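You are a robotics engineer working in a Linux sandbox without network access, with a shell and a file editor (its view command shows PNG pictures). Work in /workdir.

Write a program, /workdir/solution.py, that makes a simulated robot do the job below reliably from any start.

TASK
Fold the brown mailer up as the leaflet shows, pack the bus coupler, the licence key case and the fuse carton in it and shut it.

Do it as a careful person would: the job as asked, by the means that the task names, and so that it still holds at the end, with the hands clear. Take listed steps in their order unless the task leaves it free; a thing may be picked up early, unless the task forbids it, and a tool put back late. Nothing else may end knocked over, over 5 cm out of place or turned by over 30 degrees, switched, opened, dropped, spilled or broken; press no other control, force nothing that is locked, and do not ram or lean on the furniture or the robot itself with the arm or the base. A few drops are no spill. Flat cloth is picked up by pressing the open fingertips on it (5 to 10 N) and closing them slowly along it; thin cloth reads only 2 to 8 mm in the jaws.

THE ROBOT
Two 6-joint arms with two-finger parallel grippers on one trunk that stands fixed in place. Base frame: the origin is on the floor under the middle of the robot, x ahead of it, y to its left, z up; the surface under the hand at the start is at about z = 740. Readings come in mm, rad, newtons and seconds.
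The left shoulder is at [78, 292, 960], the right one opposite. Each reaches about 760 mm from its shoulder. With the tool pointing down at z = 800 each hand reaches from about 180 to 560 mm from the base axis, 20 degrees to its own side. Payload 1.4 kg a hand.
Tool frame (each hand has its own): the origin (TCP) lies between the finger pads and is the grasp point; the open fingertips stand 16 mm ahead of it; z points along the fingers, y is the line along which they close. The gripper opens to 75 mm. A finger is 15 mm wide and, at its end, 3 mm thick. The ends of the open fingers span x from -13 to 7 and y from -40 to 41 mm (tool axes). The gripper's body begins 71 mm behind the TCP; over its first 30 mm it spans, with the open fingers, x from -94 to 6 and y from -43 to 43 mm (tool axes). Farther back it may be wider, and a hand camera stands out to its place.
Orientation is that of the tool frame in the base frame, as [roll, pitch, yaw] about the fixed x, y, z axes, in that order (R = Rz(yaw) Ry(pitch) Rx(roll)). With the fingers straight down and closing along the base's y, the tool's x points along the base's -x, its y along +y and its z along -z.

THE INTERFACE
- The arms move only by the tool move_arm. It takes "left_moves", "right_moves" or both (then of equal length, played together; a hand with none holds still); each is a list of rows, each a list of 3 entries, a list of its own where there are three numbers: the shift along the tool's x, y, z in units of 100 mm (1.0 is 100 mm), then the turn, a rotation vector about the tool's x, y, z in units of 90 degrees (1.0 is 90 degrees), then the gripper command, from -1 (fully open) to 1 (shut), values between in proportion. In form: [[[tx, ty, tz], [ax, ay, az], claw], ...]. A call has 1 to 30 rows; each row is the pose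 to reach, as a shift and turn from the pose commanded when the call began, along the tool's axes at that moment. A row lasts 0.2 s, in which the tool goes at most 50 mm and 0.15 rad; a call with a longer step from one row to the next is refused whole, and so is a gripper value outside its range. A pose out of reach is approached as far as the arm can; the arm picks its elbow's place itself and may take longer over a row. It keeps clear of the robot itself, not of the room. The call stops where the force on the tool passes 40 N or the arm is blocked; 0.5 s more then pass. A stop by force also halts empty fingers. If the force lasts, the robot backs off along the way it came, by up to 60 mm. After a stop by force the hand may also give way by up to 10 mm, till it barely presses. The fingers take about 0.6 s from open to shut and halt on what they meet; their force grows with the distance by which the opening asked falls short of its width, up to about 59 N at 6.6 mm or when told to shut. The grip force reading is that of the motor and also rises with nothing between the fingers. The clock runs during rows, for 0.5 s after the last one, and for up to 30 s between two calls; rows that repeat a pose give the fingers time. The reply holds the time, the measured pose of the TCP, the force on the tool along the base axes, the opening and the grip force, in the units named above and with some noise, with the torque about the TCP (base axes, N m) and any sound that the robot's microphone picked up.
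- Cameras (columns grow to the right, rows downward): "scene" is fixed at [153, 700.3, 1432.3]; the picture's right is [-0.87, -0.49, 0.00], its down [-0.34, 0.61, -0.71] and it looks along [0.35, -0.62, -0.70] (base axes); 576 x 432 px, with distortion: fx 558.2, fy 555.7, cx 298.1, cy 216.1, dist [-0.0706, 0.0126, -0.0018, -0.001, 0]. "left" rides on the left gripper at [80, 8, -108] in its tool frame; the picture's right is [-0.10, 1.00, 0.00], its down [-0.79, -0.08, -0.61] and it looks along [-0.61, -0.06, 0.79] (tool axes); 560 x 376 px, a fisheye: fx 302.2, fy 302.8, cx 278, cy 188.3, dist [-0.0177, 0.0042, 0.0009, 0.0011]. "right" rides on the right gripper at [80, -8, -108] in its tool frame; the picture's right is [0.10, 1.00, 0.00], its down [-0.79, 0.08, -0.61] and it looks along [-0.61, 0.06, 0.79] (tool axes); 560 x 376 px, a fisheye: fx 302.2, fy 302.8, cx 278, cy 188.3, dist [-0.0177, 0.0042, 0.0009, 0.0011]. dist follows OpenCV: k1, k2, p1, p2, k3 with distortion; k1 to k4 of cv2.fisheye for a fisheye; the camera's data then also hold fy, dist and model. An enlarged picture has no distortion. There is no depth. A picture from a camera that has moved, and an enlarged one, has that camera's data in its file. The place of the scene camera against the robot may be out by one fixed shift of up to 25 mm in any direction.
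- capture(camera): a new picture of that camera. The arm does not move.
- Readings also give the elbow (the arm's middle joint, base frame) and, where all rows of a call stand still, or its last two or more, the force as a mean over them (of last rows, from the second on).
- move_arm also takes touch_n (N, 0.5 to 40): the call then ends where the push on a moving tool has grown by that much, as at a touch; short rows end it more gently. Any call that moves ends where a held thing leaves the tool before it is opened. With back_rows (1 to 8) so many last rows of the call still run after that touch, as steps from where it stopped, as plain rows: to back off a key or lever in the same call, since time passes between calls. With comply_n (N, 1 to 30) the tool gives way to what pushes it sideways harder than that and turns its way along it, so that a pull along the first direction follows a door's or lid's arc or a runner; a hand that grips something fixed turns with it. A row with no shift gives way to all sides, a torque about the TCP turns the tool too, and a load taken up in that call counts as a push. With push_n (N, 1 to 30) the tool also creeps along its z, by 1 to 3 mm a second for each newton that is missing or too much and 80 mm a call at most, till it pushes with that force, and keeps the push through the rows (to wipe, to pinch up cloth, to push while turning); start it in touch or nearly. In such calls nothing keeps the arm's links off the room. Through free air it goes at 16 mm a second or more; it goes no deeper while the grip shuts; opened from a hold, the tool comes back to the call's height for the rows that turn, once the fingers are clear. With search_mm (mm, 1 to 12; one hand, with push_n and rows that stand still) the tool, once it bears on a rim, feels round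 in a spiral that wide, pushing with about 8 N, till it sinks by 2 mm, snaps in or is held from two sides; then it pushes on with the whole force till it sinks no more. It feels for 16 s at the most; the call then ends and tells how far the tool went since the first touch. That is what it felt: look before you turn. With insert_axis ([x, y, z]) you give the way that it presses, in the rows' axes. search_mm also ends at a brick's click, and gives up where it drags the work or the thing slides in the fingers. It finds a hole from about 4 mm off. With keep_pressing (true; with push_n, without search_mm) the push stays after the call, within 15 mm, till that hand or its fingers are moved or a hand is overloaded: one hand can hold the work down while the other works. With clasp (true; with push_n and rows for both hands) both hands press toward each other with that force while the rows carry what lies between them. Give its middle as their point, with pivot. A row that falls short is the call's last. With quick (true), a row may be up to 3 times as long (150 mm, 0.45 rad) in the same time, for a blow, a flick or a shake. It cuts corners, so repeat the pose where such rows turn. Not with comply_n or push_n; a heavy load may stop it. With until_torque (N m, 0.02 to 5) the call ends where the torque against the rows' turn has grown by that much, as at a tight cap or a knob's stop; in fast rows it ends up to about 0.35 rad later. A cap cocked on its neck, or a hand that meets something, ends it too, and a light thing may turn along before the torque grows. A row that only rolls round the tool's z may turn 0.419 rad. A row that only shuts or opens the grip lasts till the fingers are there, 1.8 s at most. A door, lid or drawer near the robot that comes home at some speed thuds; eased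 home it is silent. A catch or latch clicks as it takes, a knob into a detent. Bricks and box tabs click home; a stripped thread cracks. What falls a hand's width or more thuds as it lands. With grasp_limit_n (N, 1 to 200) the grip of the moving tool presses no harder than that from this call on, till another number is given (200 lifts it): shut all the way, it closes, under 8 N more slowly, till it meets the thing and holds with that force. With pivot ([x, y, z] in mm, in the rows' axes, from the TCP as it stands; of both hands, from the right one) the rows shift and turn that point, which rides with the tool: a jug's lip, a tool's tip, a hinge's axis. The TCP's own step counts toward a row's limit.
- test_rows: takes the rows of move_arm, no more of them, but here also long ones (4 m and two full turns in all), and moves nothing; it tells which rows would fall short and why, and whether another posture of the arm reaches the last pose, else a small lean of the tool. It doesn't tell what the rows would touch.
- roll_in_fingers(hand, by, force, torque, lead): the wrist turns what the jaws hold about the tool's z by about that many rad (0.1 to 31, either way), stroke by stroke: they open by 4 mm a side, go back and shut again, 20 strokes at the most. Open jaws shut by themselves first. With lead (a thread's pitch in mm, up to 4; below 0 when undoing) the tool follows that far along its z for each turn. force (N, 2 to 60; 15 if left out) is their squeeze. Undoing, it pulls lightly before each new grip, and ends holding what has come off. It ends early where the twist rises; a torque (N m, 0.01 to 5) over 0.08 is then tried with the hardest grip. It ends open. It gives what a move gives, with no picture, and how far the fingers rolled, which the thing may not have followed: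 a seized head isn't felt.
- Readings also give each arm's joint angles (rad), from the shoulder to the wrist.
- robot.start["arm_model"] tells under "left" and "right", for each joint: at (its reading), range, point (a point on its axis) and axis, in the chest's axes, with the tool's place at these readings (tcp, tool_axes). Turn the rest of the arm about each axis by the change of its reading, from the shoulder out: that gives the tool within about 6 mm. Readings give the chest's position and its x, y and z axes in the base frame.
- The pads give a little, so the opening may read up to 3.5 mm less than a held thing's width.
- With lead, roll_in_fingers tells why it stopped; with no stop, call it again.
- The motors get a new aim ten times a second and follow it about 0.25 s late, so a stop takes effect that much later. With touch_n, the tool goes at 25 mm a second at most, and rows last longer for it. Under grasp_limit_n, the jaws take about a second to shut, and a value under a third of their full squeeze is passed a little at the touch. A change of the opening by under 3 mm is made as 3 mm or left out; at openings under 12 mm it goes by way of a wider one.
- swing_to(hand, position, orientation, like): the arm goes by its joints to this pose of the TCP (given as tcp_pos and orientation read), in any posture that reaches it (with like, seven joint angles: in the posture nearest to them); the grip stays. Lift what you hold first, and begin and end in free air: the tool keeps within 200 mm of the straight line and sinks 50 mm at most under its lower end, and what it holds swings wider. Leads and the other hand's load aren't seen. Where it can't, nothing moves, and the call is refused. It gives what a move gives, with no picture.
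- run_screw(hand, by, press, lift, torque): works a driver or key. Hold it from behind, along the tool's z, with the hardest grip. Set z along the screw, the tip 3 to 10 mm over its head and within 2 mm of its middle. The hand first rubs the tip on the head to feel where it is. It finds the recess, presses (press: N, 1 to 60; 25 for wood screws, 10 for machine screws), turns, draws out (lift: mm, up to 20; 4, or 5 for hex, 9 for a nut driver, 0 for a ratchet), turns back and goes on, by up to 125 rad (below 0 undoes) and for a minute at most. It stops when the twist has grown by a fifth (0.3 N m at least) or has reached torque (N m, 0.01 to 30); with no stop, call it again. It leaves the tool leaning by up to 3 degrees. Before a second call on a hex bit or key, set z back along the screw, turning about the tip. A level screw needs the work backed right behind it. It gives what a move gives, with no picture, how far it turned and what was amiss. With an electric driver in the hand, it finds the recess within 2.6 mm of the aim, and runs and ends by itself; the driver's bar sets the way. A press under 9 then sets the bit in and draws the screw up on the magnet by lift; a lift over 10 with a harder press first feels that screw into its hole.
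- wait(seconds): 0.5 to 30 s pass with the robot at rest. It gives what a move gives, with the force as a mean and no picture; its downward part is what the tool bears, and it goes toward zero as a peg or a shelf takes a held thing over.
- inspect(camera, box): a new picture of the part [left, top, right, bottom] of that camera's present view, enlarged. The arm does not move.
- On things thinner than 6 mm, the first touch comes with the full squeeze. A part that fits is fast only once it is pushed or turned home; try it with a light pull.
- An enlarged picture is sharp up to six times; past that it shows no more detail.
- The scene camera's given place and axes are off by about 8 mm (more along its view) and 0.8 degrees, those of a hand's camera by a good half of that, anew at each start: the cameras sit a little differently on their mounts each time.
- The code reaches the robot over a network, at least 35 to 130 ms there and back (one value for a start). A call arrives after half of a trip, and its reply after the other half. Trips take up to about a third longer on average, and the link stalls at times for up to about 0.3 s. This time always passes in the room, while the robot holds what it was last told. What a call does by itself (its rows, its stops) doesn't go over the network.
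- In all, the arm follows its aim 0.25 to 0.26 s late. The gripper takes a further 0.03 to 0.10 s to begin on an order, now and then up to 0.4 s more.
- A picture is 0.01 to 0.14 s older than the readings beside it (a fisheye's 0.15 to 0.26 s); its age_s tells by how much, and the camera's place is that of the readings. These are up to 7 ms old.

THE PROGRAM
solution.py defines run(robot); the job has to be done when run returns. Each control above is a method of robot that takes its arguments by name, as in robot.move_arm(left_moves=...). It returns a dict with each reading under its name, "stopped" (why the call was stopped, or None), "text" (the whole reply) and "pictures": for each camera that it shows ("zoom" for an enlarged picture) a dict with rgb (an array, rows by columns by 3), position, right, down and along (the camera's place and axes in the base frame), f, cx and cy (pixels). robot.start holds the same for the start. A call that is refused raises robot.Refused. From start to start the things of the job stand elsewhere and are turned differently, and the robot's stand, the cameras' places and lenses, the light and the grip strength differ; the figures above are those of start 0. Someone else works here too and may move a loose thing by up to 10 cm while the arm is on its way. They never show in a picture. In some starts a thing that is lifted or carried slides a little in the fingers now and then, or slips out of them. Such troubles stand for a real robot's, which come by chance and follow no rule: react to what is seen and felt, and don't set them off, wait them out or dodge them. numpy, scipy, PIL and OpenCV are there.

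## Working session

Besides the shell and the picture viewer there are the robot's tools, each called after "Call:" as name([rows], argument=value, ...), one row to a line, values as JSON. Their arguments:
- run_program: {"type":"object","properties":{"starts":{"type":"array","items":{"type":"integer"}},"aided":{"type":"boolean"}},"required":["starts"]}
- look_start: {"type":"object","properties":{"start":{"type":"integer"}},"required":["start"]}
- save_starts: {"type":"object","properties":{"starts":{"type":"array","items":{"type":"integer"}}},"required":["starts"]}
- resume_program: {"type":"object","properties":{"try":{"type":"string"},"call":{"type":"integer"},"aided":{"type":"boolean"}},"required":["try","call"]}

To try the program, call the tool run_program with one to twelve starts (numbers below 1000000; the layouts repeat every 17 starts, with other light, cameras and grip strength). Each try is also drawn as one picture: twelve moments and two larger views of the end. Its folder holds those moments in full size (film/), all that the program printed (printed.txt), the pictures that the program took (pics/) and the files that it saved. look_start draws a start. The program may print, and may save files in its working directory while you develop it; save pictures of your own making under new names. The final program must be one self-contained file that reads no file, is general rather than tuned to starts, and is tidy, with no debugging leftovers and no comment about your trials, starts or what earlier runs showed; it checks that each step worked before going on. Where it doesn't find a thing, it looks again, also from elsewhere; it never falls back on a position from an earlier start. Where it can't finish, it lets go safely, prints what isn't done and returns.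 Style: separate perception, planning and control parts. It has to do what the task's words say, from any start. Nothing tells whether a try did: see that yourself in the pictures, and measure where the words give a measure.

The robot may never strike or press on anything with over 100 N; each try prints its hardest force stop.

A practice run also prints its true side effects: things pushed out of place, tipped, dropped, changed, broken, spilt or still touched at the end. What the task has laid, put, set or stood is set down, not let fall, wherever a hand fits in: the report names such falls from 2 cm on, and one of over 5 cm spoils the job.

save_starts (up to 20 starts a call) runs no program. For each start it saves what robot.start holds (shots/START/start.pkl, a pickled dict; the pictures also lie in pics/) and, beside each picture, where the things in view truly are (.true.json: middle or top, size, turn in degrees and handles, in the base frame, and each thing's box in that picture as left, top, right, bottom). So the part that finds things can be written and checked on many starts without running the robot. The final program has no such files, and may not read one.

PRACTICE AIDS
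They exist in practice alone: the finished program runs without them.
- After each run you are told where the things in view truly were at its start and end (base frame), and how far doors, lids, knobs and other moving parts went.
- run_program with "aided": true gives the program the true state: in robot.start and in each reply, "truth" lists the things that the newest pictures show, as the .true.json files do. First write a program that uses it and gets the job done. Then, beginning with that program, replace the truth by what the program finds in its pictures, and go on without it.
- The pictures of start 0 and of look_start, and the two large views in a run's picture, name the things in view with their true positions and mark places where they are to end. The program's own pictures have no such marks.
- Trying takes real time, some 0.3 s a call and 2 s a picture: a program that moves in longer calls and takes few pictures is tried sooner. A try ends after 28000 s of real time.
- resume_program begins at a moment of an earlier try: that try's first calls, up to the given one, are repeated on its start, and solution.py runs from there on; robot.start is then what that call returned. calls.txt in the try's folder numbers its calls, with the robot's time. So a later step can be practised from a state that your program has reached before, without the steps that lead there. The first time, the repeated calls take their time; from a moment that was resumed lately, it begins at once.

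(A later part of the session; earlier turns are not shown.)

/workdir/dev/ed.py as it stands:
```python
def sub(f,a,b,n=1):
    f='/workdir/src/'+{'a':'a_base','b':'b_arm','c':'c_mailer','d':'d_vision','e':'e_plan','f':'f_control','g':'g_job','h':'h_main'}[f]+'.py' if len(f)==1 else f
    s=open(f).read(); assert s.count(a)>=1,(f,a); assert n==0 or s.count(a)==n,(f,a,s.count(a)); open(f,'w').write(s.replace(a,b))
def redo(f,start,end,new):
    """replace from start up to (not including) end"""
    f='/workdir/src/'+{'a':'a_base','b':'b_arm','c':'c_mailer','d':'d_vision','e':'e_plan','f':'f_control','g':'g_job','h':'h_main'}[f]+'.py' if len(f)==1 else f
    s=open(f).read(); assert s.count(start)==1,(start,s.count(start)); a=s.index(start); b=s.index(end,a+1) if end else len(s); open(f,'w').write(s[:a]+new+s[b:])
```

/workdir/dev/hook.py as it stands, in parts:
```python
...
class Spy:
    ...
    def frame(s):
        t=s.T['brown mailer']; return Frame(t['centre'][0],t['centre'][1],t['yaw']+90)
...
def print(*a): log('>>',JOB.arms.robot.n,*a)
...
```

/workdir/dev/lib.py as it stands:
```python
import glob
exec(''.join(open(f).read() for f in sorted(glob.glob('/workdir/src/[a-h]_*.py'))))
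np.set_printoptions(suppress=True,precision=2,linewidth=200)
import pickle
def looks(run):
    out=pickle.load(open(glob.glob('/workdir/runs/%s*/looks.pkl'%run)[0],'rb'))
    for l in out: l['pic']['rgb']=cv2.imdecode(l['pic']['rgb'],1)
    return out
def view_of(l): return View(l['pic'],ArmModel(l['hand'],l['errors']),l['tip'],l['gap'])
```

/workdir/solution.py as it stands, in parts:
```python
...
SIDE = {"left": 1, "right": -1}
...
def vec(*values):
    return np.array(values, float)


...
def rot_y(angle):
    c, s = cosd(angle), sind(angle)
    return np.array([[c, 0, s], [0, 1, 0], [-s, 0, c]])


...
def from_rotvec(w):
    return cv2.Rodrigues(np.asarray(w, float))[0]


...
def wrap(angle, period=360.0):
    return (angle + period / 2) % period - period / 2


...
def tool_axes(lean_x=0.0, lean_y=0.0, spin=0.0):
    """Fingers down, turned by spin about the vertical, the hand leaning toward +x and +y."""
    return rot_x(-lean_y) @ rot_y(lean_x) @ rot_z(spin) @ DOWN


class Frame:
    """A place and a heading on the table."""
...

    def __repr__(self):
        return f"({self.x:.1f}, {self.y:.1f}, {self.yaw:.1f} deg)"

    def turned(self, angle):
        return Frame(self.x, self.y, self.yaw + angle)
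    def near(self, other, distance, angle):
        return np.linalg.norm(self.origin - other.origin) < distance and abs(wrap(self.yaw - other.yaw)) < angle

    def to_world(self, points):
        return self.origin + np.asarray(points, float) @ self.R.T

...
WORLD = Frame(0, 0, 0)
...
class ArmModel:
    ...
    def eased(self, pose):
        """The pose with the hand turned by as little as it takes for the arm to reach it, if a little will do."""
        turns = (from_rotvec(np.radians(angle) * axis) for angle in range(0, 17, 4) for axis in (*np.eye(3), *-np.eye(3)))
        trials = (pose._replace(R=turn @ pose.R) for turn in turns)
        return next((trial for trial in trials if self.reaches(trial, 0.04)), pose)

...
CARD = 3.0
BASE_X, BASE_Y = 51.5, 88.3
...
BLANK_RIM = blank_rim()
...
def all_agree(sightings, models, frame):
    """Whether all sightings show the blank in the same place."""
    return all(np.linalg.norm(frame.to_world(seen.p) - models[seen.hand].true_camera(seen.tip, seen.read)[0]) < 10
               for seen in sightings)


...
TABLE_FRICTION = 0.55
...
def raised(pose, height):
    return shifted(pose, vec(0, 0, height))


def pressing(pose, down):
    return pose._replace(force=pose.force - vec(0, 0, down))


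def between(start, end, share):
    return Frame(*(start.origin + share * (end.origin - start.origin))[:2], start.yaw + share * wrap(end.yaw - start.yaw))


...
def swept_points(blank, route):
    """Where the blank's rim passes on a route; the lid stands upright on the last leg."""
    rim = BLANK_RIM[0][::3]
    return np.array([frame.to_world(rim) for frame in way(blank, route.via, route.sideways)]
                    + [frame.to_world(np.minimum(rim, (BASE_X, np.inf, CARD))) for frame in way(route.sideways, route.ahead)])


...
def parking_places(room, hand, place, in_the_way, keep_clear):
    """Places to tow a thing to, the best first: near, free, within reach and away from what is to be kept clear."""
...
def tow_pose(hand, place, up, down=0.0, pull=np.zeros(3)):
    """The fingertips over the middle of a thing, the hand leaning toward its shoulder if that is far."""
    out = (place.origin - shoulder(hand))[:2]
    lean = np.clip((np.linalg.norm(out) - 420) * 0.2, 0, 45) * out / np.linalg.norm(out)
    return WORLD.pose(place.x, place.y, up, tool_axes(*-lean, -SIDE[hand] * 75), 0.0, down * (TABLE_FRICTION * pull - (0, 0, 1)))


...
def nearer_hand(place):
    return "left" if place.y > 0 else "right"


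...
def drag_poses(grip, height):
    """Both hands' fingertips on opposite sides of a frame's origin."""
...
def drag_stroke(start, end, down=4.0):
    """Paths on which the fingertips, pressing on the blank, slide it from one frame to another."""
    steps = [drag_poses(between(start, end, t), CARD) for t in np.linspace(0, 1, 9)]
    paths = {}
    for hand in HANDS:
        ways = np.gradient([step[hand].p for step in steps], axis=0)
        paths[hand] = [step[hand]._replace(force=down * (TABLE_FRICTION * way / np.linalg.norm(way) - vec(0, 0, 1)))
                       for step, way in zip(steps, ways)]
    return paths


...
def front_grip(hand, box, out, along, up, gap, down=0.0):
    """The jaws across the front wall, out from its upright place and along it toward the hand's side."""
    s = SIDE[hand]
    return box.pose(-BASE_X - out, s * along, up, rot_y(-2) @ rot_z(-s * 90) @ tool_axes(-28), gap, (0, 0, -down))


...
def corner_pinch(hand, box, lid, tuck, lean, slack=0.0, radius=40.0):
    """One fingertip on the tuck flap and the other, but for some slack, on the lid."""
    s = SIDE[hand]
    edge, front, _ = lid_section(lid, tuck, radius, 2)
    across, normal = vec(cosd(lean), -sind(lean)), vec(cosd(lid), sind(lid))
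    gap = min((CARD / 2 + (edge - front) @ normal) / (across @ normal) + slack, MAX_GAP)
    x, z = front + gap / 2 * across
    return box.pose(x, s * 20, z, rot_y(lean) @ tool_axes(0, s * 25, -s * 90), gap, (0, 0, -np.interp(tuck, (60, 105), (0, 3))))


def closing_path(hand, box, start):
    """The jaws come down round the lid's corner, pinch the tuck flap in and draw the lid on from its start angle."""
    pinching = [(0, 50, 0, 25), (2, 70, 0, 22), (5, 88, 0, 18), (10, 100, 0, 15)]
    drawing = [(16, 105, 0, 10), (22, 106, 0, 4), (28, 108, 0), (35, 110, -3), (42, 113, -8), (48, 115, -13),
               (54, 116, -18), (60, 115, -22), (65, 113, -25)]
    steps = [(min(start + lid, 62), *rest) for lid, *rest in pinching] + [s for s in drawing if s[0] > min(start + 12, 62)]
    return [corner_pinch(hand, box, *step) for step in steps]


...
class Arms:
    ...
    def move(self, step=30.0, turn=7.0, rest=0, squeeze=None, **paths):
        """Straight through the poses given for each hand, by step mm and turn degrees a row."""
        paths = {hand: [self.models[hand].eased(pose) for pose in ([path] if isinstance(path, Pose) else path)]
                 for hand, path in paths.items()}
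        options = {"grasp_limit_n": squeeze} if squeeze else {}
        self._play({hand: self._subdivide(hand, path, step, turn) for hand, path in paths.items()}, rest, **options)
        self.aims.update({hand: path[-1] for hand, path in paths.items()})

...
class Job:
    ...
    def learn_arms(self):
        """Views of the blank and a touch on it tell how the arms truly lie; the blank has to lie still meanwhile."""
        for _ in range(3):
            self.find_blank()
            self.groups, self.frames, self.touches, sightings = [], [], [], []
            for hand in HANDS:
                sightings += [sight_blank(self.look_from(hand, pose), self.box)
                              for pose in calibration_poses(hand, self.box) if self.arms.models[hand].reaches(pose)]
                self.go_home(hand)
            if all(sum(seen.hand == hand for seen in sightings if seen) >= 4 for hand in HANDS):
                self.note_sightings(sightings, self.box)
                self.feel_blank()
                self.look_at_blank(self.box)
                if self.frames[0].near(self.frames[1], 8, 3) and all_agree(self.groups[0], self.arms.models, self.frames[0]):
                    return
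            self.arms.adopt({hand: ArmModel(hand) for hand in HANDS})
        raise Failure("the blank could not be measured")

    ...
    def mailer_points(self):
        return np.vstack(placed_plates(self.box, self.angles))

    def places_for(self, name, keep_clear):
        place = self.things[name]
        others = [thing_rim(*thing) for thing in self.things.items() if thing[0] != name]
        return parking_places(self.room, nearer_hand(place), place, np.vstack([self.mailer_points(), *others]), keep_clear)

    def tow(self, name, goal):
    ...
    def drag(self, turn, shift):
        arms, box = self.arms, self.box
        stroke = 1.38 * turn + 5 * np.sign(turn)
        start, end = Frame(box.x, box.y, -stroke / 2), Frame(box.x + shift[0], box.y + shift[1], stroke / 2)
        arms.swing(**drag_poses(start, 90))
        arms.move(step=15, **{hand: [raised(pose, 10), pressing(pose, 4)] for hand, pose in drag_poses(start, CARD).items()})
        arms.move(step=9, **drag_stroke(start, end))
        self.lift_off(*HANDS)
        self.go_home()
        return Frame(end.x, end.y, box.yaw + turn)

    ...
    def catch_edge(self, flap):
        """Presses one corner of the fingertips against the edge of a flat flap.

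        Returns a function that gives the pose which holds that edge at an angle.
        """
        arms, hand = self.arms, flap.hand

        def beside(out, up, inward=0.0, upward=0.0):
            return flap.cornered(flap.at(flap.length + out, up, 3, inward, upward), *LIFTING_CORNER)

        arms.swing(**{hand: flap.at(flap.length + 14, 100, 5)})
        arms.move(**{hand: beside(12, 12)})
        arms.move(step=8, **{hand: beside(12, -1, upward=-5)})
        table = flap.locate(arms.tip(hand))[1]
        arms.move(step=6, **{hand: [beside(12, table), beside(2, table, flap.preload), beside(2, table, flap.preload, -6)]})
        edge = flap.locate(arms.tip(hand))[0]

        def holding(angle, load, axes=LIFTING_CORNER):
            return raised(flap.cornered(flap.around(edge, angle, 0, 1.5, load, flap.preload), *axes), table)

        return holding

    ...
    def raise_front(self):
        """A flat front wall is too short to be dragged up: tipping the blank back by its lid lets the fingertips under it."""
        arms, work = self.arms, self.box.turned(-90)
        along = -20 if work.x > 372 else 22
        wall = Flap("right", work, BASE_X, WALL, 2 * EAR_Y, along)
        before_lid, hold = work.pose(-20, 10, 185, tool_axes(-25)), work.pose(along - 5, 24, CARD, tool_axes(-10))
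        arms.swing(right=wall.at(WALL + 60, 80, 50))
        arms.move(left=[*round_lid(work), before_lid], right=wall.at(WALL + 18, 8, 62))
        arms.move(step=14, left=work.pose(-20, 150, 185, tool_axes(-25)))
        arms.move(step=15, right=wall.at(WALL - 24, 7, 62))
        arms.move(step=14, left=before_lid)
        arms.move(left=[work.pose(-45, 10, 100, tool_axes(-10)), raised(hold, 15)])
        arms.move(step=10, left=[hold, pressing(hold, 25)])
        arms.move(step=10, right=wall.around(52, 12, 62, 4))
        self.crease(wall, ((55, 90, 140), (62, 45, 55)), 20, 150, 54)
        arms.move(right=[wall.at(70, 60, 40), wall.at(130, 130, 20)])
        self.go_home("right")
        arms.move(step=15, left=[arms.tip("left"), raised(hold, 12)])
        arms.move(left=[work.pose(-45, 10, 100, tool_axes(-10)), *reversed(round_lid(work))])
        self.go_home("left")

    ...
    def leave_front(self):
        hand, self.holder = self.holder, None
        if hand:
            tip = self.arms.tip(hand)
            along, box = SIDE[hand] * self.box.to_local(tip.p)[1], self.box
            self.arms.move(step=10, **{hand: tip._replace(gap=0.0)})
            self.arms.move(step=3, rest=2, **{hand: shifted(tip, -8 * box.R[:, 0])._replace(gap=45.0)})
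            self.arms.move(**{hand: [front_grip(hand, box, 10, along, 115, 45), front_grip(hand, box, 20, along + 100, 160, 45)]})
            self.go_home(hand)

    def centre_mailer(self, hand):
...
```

```bash
cd /workdir/dev; python3 - <<'E'
from ed import *
sub('b','''        turns = (from_rotvec(np.radians(angle) * axis) for angle in range(0, 17, 4) for axis in (*np.eye(3), *-np.eye(3)))
''','''        axes = (*np.eye(3), *-np.eye(3))
        turns = (from_rotvec(np.radians(angle) * axis) for angle in range(0, 17, 4) for axis in axes)
''',1)
sub('e','''    return Frame(*(start.origin + share * (end.origin - start.origin))[:2], start.yaw + share * wrap(end.yaw - start.yaw))
''','''    x, y, _ = start.origin + share * (end.origin - start.origin)
    return Frame(x, y, start.yaw + share * wrap(end.yaw - start.yaw))
''',1)
sub('e','''    rim = BLANK_RIM[0][::3]
    return np.array([frame.to_world(rim) for frame in way(blank, route.via, route.sideways)]
                    + [frame.to_world(np.minimum(rim, (BASE_X, np.inf, CARD))) for frame in way(route.sideways, route.ahead)])
''','''    flat = BLANK_RIM[0][::3]
    lid_up = np.minimum(flat, (BASE_X, np.inf, CARD))
    return np.array([frame.to_world(flat) for frame in way(blank, route.via, route.sideways)]
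                    + [frame.to_world(lid_up) for frame in way(route.sideways, route.ahead)])
''',1)
sub('e','''    return WORLD.pose(place.x, place.y, up, tool_axes(*-lean, -SIDE[hand] * 75), 0.0, down * (TABLE_FRICTION * pull - (0, 0, 1)))
''','''    force = down * (TABLE_FRICTION * pull - (0, 0, 1))
    return WORLD.pose(place.x, place.y, up, tool_axes(*-lean, -SIDE[hand] * 75), 0.0, force)
''',1)
sub('e','''    return box.pose(x, s * 20, z, rot_y(lean) @ tool_axes(0, s * 25, -s * 90), gap, (0, 0, -np.interp(tuck, (60, 105), (0, 3))))
''','''    down = np.interp(tuck, (60, 105), (0, 3))
    return box.pose(x, s * 20, z, rot_y(lean) @ tool_axes(0, s * 25, -s * 90), gap, (0, 0, -down))
''',1)
sub('e','''    steps = [(min(start + lid, 62), *rest) for lid, *rest in pinching] + [s for s in drawing if s[0] > min(start + 12, 62)]
''','''    steps = [(min(start + lid, 62), *rest) for lid, *rest in pinching]
    steps += [step for step in drawing if step[0] > min(start + 12, 62)]
''',1)
sub('g','''                if self.frames[0].near(self.frames[1], 8, 3) and all_agree(self.groups[0], self.arms.models, self.frames[0]):
''','''                before, after = self.frames
                if before.near(after, 8, 3) and all_agree(self.groups[0], self.arms.models, before):
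''',1)
sub('g','''        return parking_places(self.room, nearer_hand(place), place, np.vstack([self.mailer_points(), *others]), keep_clear)
''','''        in_the_way = np.vstack([self.mailer_points(), *others])
        return parking_places(self.room, nearer_hand(place), place, in_the_way, keep_clear)
''',1)
sub('g','''        arms.move(step=15, **{hand: [raised(pose, 10), pressing(pose, 4)] for hand, pose in drag_poses(start, CARD).items()})
''','''        arms.move(step=15, **{hand: [raised(pose, 10), pressing(pose, 4)]
                              for hand, pose in drag_poses(start, CARD).items()})
''',1)
sub('g','''        arms.move(step=6, **{hand: [beside(12, table), beside(2, table, flap.preload), beside(2, table, flap.preload, -6)]})
''','''        arms.move(step=6, **{hand: [beside(12, table), beside(2, table, flap.preload),
                                    beside(2, table, flap.preload, -6)]})
''',1)
sub('g','''        """A flat front wall is too short to be dragged up: tipping the blank back by its lid lets the fingertips under it."""
''','''        """The front wall is too short to be dragged up; tipping the blank by its lid lets the fingertips under it."""
''',1)
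sub('g','''            self.arms.move(**{hand: [front_grip(hand, box, 10, along, 115, 45), front_grip(hand, box, 20, along + 100, 160, 45)]})
''','''            self.arms.move(**{hand: [front_grip(hand, box, 10, along, 115, 45),
                                     front_grip(hand, box, 20, along + 100, 160, 45)]})
''',1)
sub('a','''    def __repr__(self):
        return f"({self.x:.1f}, {self.y:.1f}, {self.yaw:.1f} deg)"

''','',1)
sub('e','''        ways = np.gradient([step[hand].p for step in steps], axis=0)
        paths[hand] = [step[hand]._replace(force=down * (TABLE_FRICTION * way / np.linalg.norm(way) - vec(0, 0, 1)))
                       for step, way in zip(steps, ways)]
''','''        pulls = np.gradient([step[hand].p for step in steps], axis=0)
        paths[hand] = [step[hand]._replace(force=down * (TABLE_FRICTION * pull / np.linalg.norm(pull) - vec(0, 0, 1)))
                       for step, pull in zip(steps, pulls)]
''',1)
E
cat >> hook.py <<'E'
Frame.__repr__=lambda s:'(%.1f, %.1f, %.1f deg)'%(s.x,s.y,s.yaw)
E
cat >> lib.py <<'E'
Frame.__repr__=lambda s:'(%.1f, %.1f, %.1f deg)'%(s.x,s.y,s.yaw)
E
cat > final.sh <<'E'
#!/bin/bash
cd /workdir; python3 - <<'P'
import glob
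parts=[open(f).read().strip('\n') for f in sorted(glob.glob('/workdir/src/[a-h]_*.py'))]
s='\n\n\n'.join(parts)+'\n'
compile(s,'s','exec'); open('/workdir/solution.py','w').write(s)
print(len(s.split('\n')),'lines;',sum(len(l)>120 for l in s.split('\n')),'long')
P
E
./final.sh; grep -n "__repr__\|f\"{" ../solution.py | head -20; cat ../tmp/q.py | head -20
```

```text
1966 lines; 0 long
280:            panels[f"{hand} {name}"] = Panel(parent.format(hand), (0, s * hinge), (s, 0),
1613:            if not self.is_folded(f"{hand} {wall} ear"):
1631:        outer, top, inner = (self.angles[f"{hand} {part}"] for part in ("outer", "top", "inner"))
1632:        if top + inner > 150 and self.is_folded(f"{hand} outer"):
1654:        for top in (92, 94, 96) if self.is_folded(f"{OTHER[hand]} outer") else (98, 102, 108):
1787:        if not self.is_folded(f"{hand} wing"):
1922:            self.achieve([f"{hand} back ear", f"{hand} front ear"], hand, lambda _: self.fold_ears(hand))
1926:            creases = [f"{hand} outer", f"{hand} top", f"{hand} inner"]
exec(open('/workdir/dev/dry.py').read())
A={**SHUT,'lid':-2,'back':84,'front':88,'tuck':0,**both(wing=0)}
for x in (375,400,425):
  for h in HANDS:
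    for lean in (14,32):
      b=Frame(x,0,0)
      j=dry(b,[lambda j:j.put_in('bus coupler',3)],load=Grip(h,b,lean),angles=A)
      if x==400:
        for l in j.arms.log:
            for p in l[3].values(): p[:]=[q._replace(gap=max(q.gap,46)) for q in p]
        sweep(j,A,limit=4)
for lid in (0,20,40,55,75):
    b=Frame(400,0,0); AA={**SHUT,'lid':lid,'tuck':72}
    j=dry(b,[lambda j:j.shut_lid('right')],angles=AA); j.arms.log=j.arms.log[:2]; sweep(j,AA,limit=8)
```

Call:
run_program(starts=[100,101,102,103,104,105,106,107,108,109,110,111], aided=false)

```text
start 100: the program ran to its end; ended at 126 s after 67 calls; force stops 1, the hardest at 40 N; side effects: none; picture: runs/087_start100/film.png
truly, at the start (base frame, mm): brown mailer middle [450.0, -11.0, 741.0], turned -78.0 degrees; bus coupler middle [613.0, -157.0, 748.0], turned 20.0 degrees; brown mailer inside top [454.0, -10.0, 743.0], turned -78.0 degrees; licence key case middle [655.0, -274.0, 748.0], turned -55.0 degrees; fuse carton middle [491.0, 379.0, 748.0], turned 33.0 degrees; brown mailer right front ear middle [390.0, -134.0, 741.0], turned to -0.0 degrees (shut 90.0, open 0.0); brown mailer left front ear middle [344.0, 76.0, 741.0], turned to -0.0 degrees (shut 90.0, open 0.0); brown mailer front wall middle [366.0, -29.0, 741.0], turned to 0.0 degrees (shut 90.0, open 0.0); brown mailer right outer wall middle [477.0, -132.0, 741.0], turned to -0.0 degrees (shut 90.0, open 0.0); brown mailer right wall top middle [485.0, -170.0, 741.0], turned to -0.0 degrees (shut 90.0, open 0.0); brown mailer left outer wall middle [424.0, 111.0, 741.0], turned to -0.0 degrees (shut 90.0, open 0.0); brown mailer left wall top middle [416.0, 148.0, 741.0], turned to -0.0 degrees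 (shut 90.0, open 0.0); brown mailer right inner wall middle [493.0, -207.0, 741.0], turned to -0.0 degrees (shut 90.0, open 0.0); brown mailer left inner wall middle [408.0, 186.0, 741.0], turned to -0.0 degrees (shut 90.0, open 0.0); brown mailer right back ear middle [557.0, -98.0, 741.0], turned to 0.0 degrees (shut 90.0, open 0.0); brown mailer left back ear middle [511.0, 113.0, 741.0], turned to 0.0 degrees (shut 90.0, open 0.0)
truly, at the end (base frame, mm): brown mailer middle [450.0, -11.0, 741.0], turned -78.0 degrees; bus coupler middle [726.0, -173.0, 748.0], turned 24.0 degrees; brown mailer inside top [454.0, -10.0, 743.0], turned -78.0 degrees; licence key case middle [655.0, -274.0, 748.0], turned -55.0 degrees; fuse carton middle [491.0, 379.0, 748.0], turned 33.0 degrees; earplugs middle [402.0, -510.0, 762.0], turned -90.0 degrees; brown mailer left inner wall middle [408.0, 186.0, 742.0], turned to -0.0 degrees (shut 90.0, open 0.0); brown mailer right front ear middle [390.0, -134.0, 742.0], turned to 0.0 degrees (shut 90.0, open 0.0); brown mailer left wall top middle [416.0, 148.0, 742.0], turned to 0.1 degrees (shut 90.0, open 0.0); brown mailer right inner wall middle [493.0, -207.0, 742.0], turned to -0.0 degrees (shut 90.0, open 0.0); brown mailer left front ear middle [344.0, 76.0, 742.0], turned to 0.0 degrees (shut 90.0, open 0.0); brown mailer left outer wall middle [424.0, 111.0, 742.0], turned to 0.0 degrees (shut 90.0, open 0.0); brown mailer right wall top middle [485.0, -170.0, 742.0], turned to 0.0 degrees (shut 90.0, open 0.0); brown mailer right outer wall middle [477.0, -132.0, 742.0], turned to 0.0 degrees (shut 90.0, open 0.0); brown mailer front wall middle [366.0, -29.0, 742.0], turned to 0.0 degrees (shut 90.0, open 0.0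); brown mailer left back ear middle [511.0, 113.0, 742.0], turned to 0.0 degrees (shut 90.0, open 0.0)
truly, parts that move: brown mailer right front ear turns from 90 (shut) to 0 (open) degrees: -0 at the start, -0 to -0 on the way, 0 at the end; brown mailer left front ear turns from 90 (shut) to 0 (open) degrees: -0 at the start, -0 to -0 on the way, 0 at the end; brown mailer front wall turns from 90 (shut) to 0 (open) degrees: 0 at the start, 0 to 0 on the way, 0 at the end; brown mailer right outer wall turns from 90 (shut) to 0 (open) degrees: -0 at the start, -0 to -0 on the way, 0 at the end; brown mailer right wall top turns from 90 (shut) to 0 (open) degrees: -0 at the start, -0 to -0 on the way, 0 at the end; brown mailer left outer wall turns from 90 (shut) to 0 (open) degrees: -0 at the start, -0 to -0 on the way, 0 at the end; brown mailer left wall top turns from 90 (shut) to 0 (open) degrees: -0 at the start, -0 to 0.1 on the way, 0.1 at the end; brown mailer right inner wall turns from 90 (shut) to 0 (open) degrees: -0 at the start, -0 to -0 on the way, -0 at the end
Gave up: stopped in row 14 (right hand): the force on the tool passed its limit at 40 N (the readings are from after the stop); the commanded pose is now the measured one. Not done: finding the blank and making room for it; raising the back and the front wall; turning the ears in; rolling the side walls over; packing the things; folding the wings and the tuck flap; shutting the lid.

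start 101: the program ran to its end; ended at 974 s after 455 calls; force stops 0; side effects: none; picture: runs/087_start101/film.png
truly, at the start (base frame, mm): brown mailer middle [294.0, -49.0, 741.0], turned -112.0 degrees; bus coupler middle [287.0, -300.0, 748.0], turned 95.0 degrees; brown mailer inside top [297.0, -50.0, 743.0], turned -112.0 degrees; licence key case middle [456.0, -303.0, 748.0], turned 50.0 degrees; fuse carton middle [599.0, 262.0, 748.0], turned -145.0 degrees; brown mailer left front ear middle [256.0, 84.0, 741.0], turned to -0.0 degrees (shut 90.0, open 0.0); brown mailer right back ear middle [332.0, -181.0, 741.0], turned to 0.0 degrees (shut 90.0, open 0.0); brown mailer left outer wall middle [341.0, 66.0, 741.0], turned to -0.0 degrees (shut 90.0, open 0.0); brown mailer right lid wing middle [413.0, -209.0, 741.0], turned to 0.0 degrees (shut 90.0, open 0.0); brown mailer front wall middle [214.0, -15.0, 741.0], turned to 0.0 degrees (shut 90.0, open 0.0); brown mailer left wall top middle [356.0, 102.0, 741.0], turned to -0.0 degrees (shut 90.0, open 0.0); brown mailer right wall top middle [231.0, -199.0, 741.0], turned to -0.0 degrees (shut 90.0, open 0.0); brown mailer right outer wall middle [246.0, -163.0, 741.0], turned to -0.0 degrees (shut 90.0, open 0.0); brown mailer right inner wall middle [217.0, -234.0, 741.0], turned to -0.0 degrees (shut 90.0, open 0.0); brown mailer left inner wall middle [370.0, 137.0, 741.0], turned to -0.0 degrees (shut 90.0, open 0.0); brown mailer back wall middle [374.0, -82.0, 741.0], turned to -0.0 degrees (shut 90.0, open 0.0)
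truly, at the end (base frame, mm): brown mailer middle [396.0, 2.0, 741.0], turned -87.0 degrees; licence key case middle [398.0, 1.0, 767.0], turned 94.0 degrees; fuse carton middle [398.0, -4.0, 783.0], turned 95.0 degrees; brown mailer left wall top middle [392.0, 87.0, 813.0], turned to 86.3 degrees (shut 90.0, open 0.0); earplugs middle [252.0, -560.0, 762.0], turned -90.0 degrees; brown mailer right wall top middle [400.0, -83.0, 813.0], turned to 89.0 degrees (shut 90.0, open 0.0); folded blue t-shirt middle [445.0, -512.0, 771.0], turned -89.0 degrees; brown mailer left outer wall middle [392.0, 90.0, 777.0], turned to 89.6 degrees (shut 90.0, open 0.0); brown mailer right outer wall middle [400.0, -87.0, 777.0], turned to 89.6 degrees (shut 90.0, open 0.0); brown mailer left inner wall middle [393.0, 83.0, 778.0], turned to 93.1 degrees (shut 90.0, open 0.0); brown mailer left lid wing middle [395.0, 78.0, 784.0], turned to 91.9 degrees (shut 90.0, open 0.0); folded blue t-shirt middle [448.0, -508.0, 750.0], turned -91.0 degrees; brown mailer right inner wall middle [400.0, -79.0, 778.0], turned to 90.4 degrees (shut 90.0, open 0.0); brown mailer right lid wing middle [402.0, -73.0, 784.0], turned to 93.6 degrees (shut 90.0, open 0.0); brown mailer lid middle [397.0, 2.0, 810.0], turned to 91.6 degrees (shut 90.0, open 0.0); brown mailer front wall middle [344.0, -1.0, 777.0], turned to 89.3 degrees (shut 90.0, open 0.0)
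truly, parts that move: brown mailer left front ear turns from 90 (shut) to 0 (open) degrees: -0 at the start, -3.2 to 155.6 on the way, 89.5 at the end; brown mailer right back ear turns from 90 (shut) to 0 (open) degrees: 0 at the start, -24.4 to 148.5 on the way, 89.5 at the end; brown mailer left outer wall turns from 90 (shut) to 0 (open) degrees: -0 at the start, -0 to 90.3 on the way, 89.6 at the end; brown mailer right lid wing turns from 90 (shut) to 0 (open) degrees: 0 at the start, 0 to 159.3 on the way, 93.6 at the end; brown mailer front wall turns from 90 (shut) to 0 (open) degrees: 0 at the start, 0 to 136.3 on the way, 89.3 at the end; brown mailer left wall top turns from 90 (shut) to 0 (open) degrees: -0 at the start, -0 to 89.6 on the way, 86.3 at the end; brown mailer right wall top turns from 90 (shut) to 0 (open) degrees: -0 at the start, -0 to 91.1 on the way, 89 at the end; brown mailer right outer wall turns from 90 (shut) to 0 (open) degrees: -0 at the start, -0 to 90.3 on the way, 89.6 at the end
The mailer is folded, packed and shut.

start 102: the program ran to its end; ended at 962 s after 438 calls; force stops 0; side effects: none; picture: runs/087_start102/film.png
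truly, at the start (base frame, mm): brown mailer middle [322.0, 86.0, 741.0], turned -57.0 degrees; bus coupler middle [506.0, -125.0, 748.0], turned 82.0 degrees; brown mailer inside top [325.0, 89.0, 743.0], turned -57.0 degrees; licence key case middle [243.0, -199.0, 748.0], turned 92.0 degrees; fuse carton middle [509.0, 365.0, 748.0], turned 171.0 degrees; brown mailer right front ear middle [308.0, -50.0, 741.0], turned to -0.0 degrees (shut 90.0, open 0.0); brown mailer right wall top middle [410.0, -51.0, 741.0], turned to -0.0 degrees (shut 90.0, open 0.0); brown mailer right outer wall middle [389.0, -18.0, 741.0], turned to -0.0 degrees (shut 90.0, open 0.0); brown mailer right inner wall middle [430.0, -82.0, 741.0], turned to -0.0 degrees (shut 90.0, open 0.0); brown mailer left outer wall middle [255.0, 191.0, 741.0], turned to -0.0 degrees (shut 90.0, open 0.0); brown mailer front wall middle [249.0, 40.0, 741.0], turned to 0.0 degrees (shut 90.0, open 0.0); brown mailer left back ear middle [336.0, 223.0, 741.0], turned to 0.0 degrees (shut 90.0, open 0.0); brown mailer left wall top middle [234.0, 223.0, 741.0], turned to -0.0 degrees (shut 90.0, open 0.0); brown mailer left front ear middle [192.0, 131.0, 741.0], turned to -0.0 degrees (shut 90.0, open 0.0); brown mailer left inner wall middle [214.0, 255.0, 741.0], turned to -0.0 degrees (shut 90.0, open 0.0); brown mailer back wall middle [395.0, 134.0, 741.0], turned to -0.0 degrees (shut 90.0, open 0.0)
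truly, at the end (base frame, mm): brown mailer middle [392.0, 2.0, 741.0], turned -89.0 degrees; brown mailer inside top [396.0, 2.0, 743.0], turned -89.0 degrees; licence key case middle [395.0, 0.0, 767.0], turned 94.0 degrees; fuse carton middle [396.0, -5.0, 783.0], turned 94.0 degrees; folded blue t-shirt middle [393.0, -406.0, 771.0], turned -90.0 degrees; earplugs middle [202.0, -460.0, 762.0], turned -90.0 degrees; folded blue t-shirt middle [397.0, -404.0, 750.0], turned -92.0 degrees; brown mailer left wall top middle [390.0, 87.0, 813.0], turned to 88.5 degrees (shut 90.0, open 0.0); brown mailer right wall top middle [394.0, -83.0, 813.0], turned to 89.5 degrees (shut 90.0, open 0.0); brown mailer left outer wall middle [390.0, 90.0, 777.0], turned to 89.6 degrees (shut 90.0, open 0.0); brown mailer left inner wall middle [390.0, 83.0, 778.0], turned to 90.9 degrees (shut 90.0, open 0.0); brown mailer left lid wing middle [392.0, 78.0, 784.0], turned to 91.4 degrees (shut 90.0, open 0.0); brown mailer right outer wall middle [394.0, -87.0, 777.0], turned to 89.6 degrees (shut 90.0, open 0.0); brown mailer right inner wall middle [394.0, -79.0, 778.0], turned to 89.9 degrees (shut 90.0, open 0.0); brown mailer right lid wing middle [396.0, -74.0, 784.0], turned to 91.0 degrees (shut 90.0, open 0.0); brown mailer lid middle [392.0, 2.0, 810.0], turned to 91.6 degrees (shut 90.0, open 0.0)
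truly, parts that move: brown mailer right front ear turns from 90 (shut) to 0 (open) degrees: -0 at the start, -9.8 to 151.4 on the way, 89.5 at the end; brown mailer right wall top turns from 90 (shut) to 0 (open) degrees: -0 at the start, -0 to 92.7 on the way, 89.5 at the end; brown mailer right outer wall turns from 90 (shut) to 0 (open) degrees: -0 at the start, -0 to 90.3 on the way, 89.6 at the end; brown mailer right inner wall turns from 90 (shut) to 0 (open) degrees: -0 at the start, -0 to 110.5 on the way, 89.9 at the end; brown mailer left outer wall turns from 90 (shut) to 0 (open) degrees: -0 at the start, -0 to 90.3 on the way, 89.6 at the end; brown mailer front wall turns from 90 (shut) to 0 (open) degrees: 0 at the start, 0 to 139.8 on the way, 89.3 at the end; brown mailer left back ear turns from 90 (shut) to 0 (open) degrees: 0 at the start, -25.1 to 151.3 on the way, 89.5 at the end; brown mailer left wall top turns from 90 (shut) to 0 (open) degrees: -0 at the start, -0 to 91.8 on the way, 88.5 at the end
The mailer is folded, packed and shut.

start 103: the program ran to its end; ended at 1022 s after 482 calls; force stops 0; side effects: none; picture: runs/087_start103/film.png
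truly, at the start (base frame, mm): brown mailer middle [427.0, 135.0, 741.0], turned 88.0 degrees; bus coupler middle [369.0, -219.0, 748.0], turned 3.0 degrees; brown mailer inside top [423.0, 135.0, 743.0], turned 88.0 degrees; licence key case middle [609.0, -133.0, 748.0], turned -153.0 degrees; fuse carton middle [476.0, 418.0, 748.0], turned 94.0 degrees; brown mailer left lid wing middle [252.0, 37.0, 741.0], turned to 0.0 degrees (shut 90.0, open 0.0); brown mailer left back ear middle [338.0, 30.0, 741.0], turned to 0.0 degrees (shut 90.0, open 0.0); brown mailer lid middle [254.0, 141.0, 741.0], turned to -0.0 degrees (shut 90.0, open 0.0); brown mailer left inner wall middle [420.0, -66.0, 741.0], turned to -0.0 degrees (shut 90.0, open 0.0); brown mailer back wall middle [340.0, 138.0, 741.0], turned to -0.0 degrees (shut 90.0, open 0.0); brown mailer left wall top middle [422.0, -28.0, 741.0], turned to -0.0 degrees (shut 90.0, open 0.0); brown mailer right lid wing middle [258.0, 244.0, 741.0], turned to 0.0 degrees (shut 90.0, open 0.0); brown mailer left outer wall middle [423.0, 11.0, 741.0], turned to -0.0 degrees (shut 90.0, open 0.0); brown mailer right back ear middle [345.0, 245.0, 741.0], turned to 0.0 degrees (shut 90.0, open 0.0); brown mailer tuck flap middle [173.0, 143.0, 741.0], turned to -0.0 degrees (shut 90.0, open 0.0); brown mailer right outer wall middle [431.0, 259.0, 741.0], turned to -0.0 degrees (shut 90.0, open 0.0)
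truly, at the end (base frame, mm): brown mailer middle [390.0, 5.0, 741.0], turned -85.0 degrees; bus coupler middle [400.0, 3.0, 751.0], turned 96.0 degrees; brown mailer inside top [394.0, 6.0, 743.0], turned -85.0 degrees; licence key case middle [398.0, -2.0, 767.0], turned -83.0 degrees; fuse carton middle [396.0, -2.0, 783.0], turned 97.0 degrees; earplugs middle [252.0, -460.0, 762.0], turned -90.0 degrees; folded blue t-shirt middle [445.0, -412.0, 771.0], turned -89.0 degrees; folded blue t-shirt middle [448.0, -408.0, 750.0], turned -91.0 degrees; brown mailer left wall top middle [383.0, 90.0, 812.0], turned to 90.7 degrees (shut 90.0, open 0.0); brown mailer right wall top middle [397.0, -80.0, 813.0], turned to 88.5 degrees (shut 90.0, open 0.0); brown mailer left outer wall middle [383.0, 94.0, 777.0], turned to 89.6 degrees (shut 90.0, open 0.0); brown mailer left inner wall middle [383.0, 86.0, 778.0], turned to 88.8 degrees (shut 90.0, open 0.0); brown mailer left lid wing middle [386.0, 82.0, 784.0], turned to 91.3 degrees (shut 90.0, open 0.0); brown mailer right outer wall middle [397.0, -83.0, 777.0], turned to 89.6 degrees (shut 90.0, open 0.0); brown mailer right inner wall middle [396.0, -76.0, 778.0], turned to 90.9 degrees (shut 90.0, open 0.0); brown mailer right lid wing middle [398.0, -71.0, 784.0], turned to 90.1 degrees (shut 90.0, open 0.0)
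truly, parts that move: brown mailer left lid wing turns from 90 (shut) to 0 (open) degrees: 0 at the start, 0 to 156.6 on the way, 91.3 at the end; brown mailer left back ear turns from 90 (shut) to 0 (open) degrees: 0 at the start, -26.7 to 150 on the way, 89.5 at the end; brown mailer lid turns from 90 (shut) to 0 (open) degrees: -0 at the start, -6.9 to 91.7 on the way, 91.6 at the end; brown mailer left inner wall turns from 90 (shut) to 0 (open) degrees: -0 at the start, -0.1 to 111.4 on the way, 88.8 at the end; brown mailer back wall turns from 90 (shut) to 0 (open) degrees: -0 at the start, -0 to 146.2 on the way, 91 at the end; brown mailer left wall top turns from 90 (shut) to 0 (open) degrees: -0 at the start, -0 to 95.8 on the way, 90.7 at the end; brown mailer right lid wing turns from 90 (shut) to 0 (open) degrees: 0 at the start, 0 to 154 on the way, 90.1 at the end; brown mailer left outer wall turns from 90 (shut) to 0 (open) degrees: -0 at the start, -0 to 90.3 on the way, 89.6 at the end
The mailer is folded, packed and shut.

start 104: the program ran to its end; ended at 1024 s after 477 calls; force stops 0; side effects: none; picture: runs/087_start104/film.png
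truly, at the start (base frame, mm): brown mailer middle [455.0, 53.0, 741.0], turned -71.0 degrees; bus coupler middle [283.0, -161.0, 748.0], turned 84.0 degrees; brown mailer inside top [459.0, 54.0, 743.0], turned -71.0 degrees; licence key case middle [553.0, -258.0, 748.0], turned 91.0 degrees; fuse carton middle [521.0, 296.0, 748.0], turned -171.0 degrees; brown mailer left front ear middle [339.0, 126.0, 741.0], turned to -0.0 degrees (shut 90.0, open 0.0); brown mailer left outer wall middle [414.0, 170.0, 741.0], turned to -0.0 degrees (shut 90.0, open 0.0); brown mailer left wall top middle [401.0, 206.0, 741.0], turned to -0.0 degrees (shut 90.0, open 0.0); brown mailer front wall middle [373.0, 24.0, 741.0], turned to 0.0 degrees (shut 90.0, open 0.0); brown mailer left inner wall middle [389.0, 242.0, 741.0], turned to -0.0 degrees (shut 90.0, open 0.0); brown mailer left back ear middle [500.0, 182.0, 741.0], turned to 0.0 degrees (shut 90.0, open 0.0); brown mailer right front ear middle [410.0, -77.0, 741.0], turned to -0.0 degrees (shut 90.0, open 0.0); brown mailer back wall middle [537.0, 81.0, 741.0], turned to -0.0 degrees (shut 90.0, open 0.0); brown mailer right outer wall middle [496.0, -65.0, 741.0], turned to -0.0 degrees (shut 90.0, open 0.0); brown mailer left lid wing middle [583.0, 206.0, 741.0], turned to 0.0 degrees (shut 90.0, open 0.0); brown mailer right back ear middle [571.0, -21.0, 741.0], turned to 0.0 degrees (shut 90.0, open 0.0)
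truly, at the end (base frame, mm): brown mailer middle [393.0, 1.0, 741.0], turned -89.0 degrees; brown mailer inside top [397.0, 1.0, 743.0], turned -89.0 degrees; licence key case middle [395.0, -3.0, 767.0], turned -86.0 degrees; fuse carton middle [395.0, -5.0, 783.0], turned 92.0 degrees; earplugs middle [302.0, -510.0, 762.0], turned -90.0 degrees; brown mailer left wall top middle [392.0, 86.0, 813.0], turned to 89.9 degrees (shut 90.0, open 0.0); brown mailer right wall top middle [394.0, -85.0, 813.0], turned to 89.2 degrees (shut 90.0, open 0.0); brown mailer left outer wall middle [392.0, 89.0, 777.0], turned to 89.6 degrees (shut 90.0, open 0.0); folded blue t-shirt middle [495.0, -462.0, 771.0], turned -89.0 degrees; brown mailer right outer wall middle [394.0, -88.0, 777.0], turned to 89.6 degrees (shut 90.0, open 0.0); brown mailer left inner wall middle [392.0, 82.0, 778.0], turned to 89.5 degrees (shut 90.0, open 0.0); brown mailer left lid wing middle [395.0, 77.0, 784.0], turned to 91.9 degrees (shut 90.0, open 0.0); brown mailer right inner wall middle [394.0, -81.0, 778.0], turned to 90.2 degrees (shut 90.0, open 0.0); brown mailer right lid wing middle [396.0, -75.0, 784.0], turned to 92.2 degrees (shut 90.0, open 0.0); folded blue t-shirt middle [498.0, -458.0, 750.0], turned -91.0 degrees; brown mailer lid middle [393.0, 1.0, 810.0], turned to 91.6 degrees (shut 90.0, open 0.0)
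truly, parts that move: brown mailer left front ear turns from 90 (shut) to 0 (open) degrees: -0 at the start, -9.1 to 157.5 on the way, 89.5 at the end; brown mailer left outer wall turns from 90 (shut) to 0 (open) degrees: -0 at the start, -0 to 90.3 on the way, 89.6 at the end; brown mailer left wall top turns from 90 (shut) to 0 (open) degrees: -0 at the start, -0 to 93 on the way, 89.9 at the end; brown mailer front wall turns from 90 (shut) to 0 (open) degrees: 0 at the start, 0 to 139.5 on the way, 89.3 at the end; brown mailer left inner wall turns from 90 (shut) to 0 (open) degrees: -0 at the start, -0 to 111.3 on the way, 89.5 at the end; brown mailer left back ear turns from 90 (shut) to 0 (open) degrees: 0 at the start, -25.4 to 152.9 on the way, 89.5 at the end; brown mailer right front ear turns from 90 (shut) to 0 (open) degrees: -0 at the start, -9.1 to 149.6 on the way, 89.5 at the end; brown mailer back wall turns from 90 (shut) to 0 (open) degrees: -0 at the start, -0 to 145.8 on the way, 91 at the end
The mailer is folded, packed and shut.

start 105: the program ran to its end; ended at 1004 s after 465 calls; force stops 0; side effects: none; picture: runs/087_start105/film.png
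truly, at the start (base frame, mm): brown mailer middle [353.0, 79.0, 741.0], turned -114.0 degrees; bus coupler middle [523.0, -154.0, 748.0], turned 22.0 degrees; brown mailer inside top [357.0, 78.0, 743.0], turned -114.0 degrees; licence key case middle [311.0, -207.0, 748.0], turned -157.0 degrees; fuse carton middle [613.0, 320.0, 748.0], turned -33.0 degrees; brown mailer left front ear middle [319.0, 213.0, 741.0], turned to -0.0 degrees (shut 90.0, open 0.0); brown mailer right inner wall middle [271.0, -104.0, 741.0], turned to -0.0 degrees (shut 90.0, open 0.0); brown mailer right wall top middle [286.0, -69.0, 741.0], turned to -0.0 degrees (shut 90.0, open 0.0); brown mailer left outer wall middle [404.0, 193.0, 741.0], turned to -0.0 degrees (shut 90.0, open 0.0); brown mailer left wall top middle [420.0, 228.0, 741.0], turned to -0.0 degrees (shut 90.0, open 0.0); brown mailer right outer wall middle [302.0, -34.0, 741.0], turned to -0.0 degrees (shut 90.0, open 0.0); brown mailer front wall middle [274.0, 115.0, 741.0], turned to 0.0 degrees (shut 90.0, open 0.0); brown mailer right back ear middle [387.0, -54.0, 741.0], turned to 0.0 degrees (shut 90.0, open 0.0); brown mailer left inner wall middle [435.0, 263.0, 741.0], turned to -0.0 degrees (shut 90.0, open 0.0); brown mailer left back ear middle [475.0, 143.0, 741.0], turned to 0.0 degrees (shut 90.0, open 0.0); brown mailer right front ear middle [231.0, 16.0, 741.0], turned to -0.0 degrees (shut 90.0, open 0.0)
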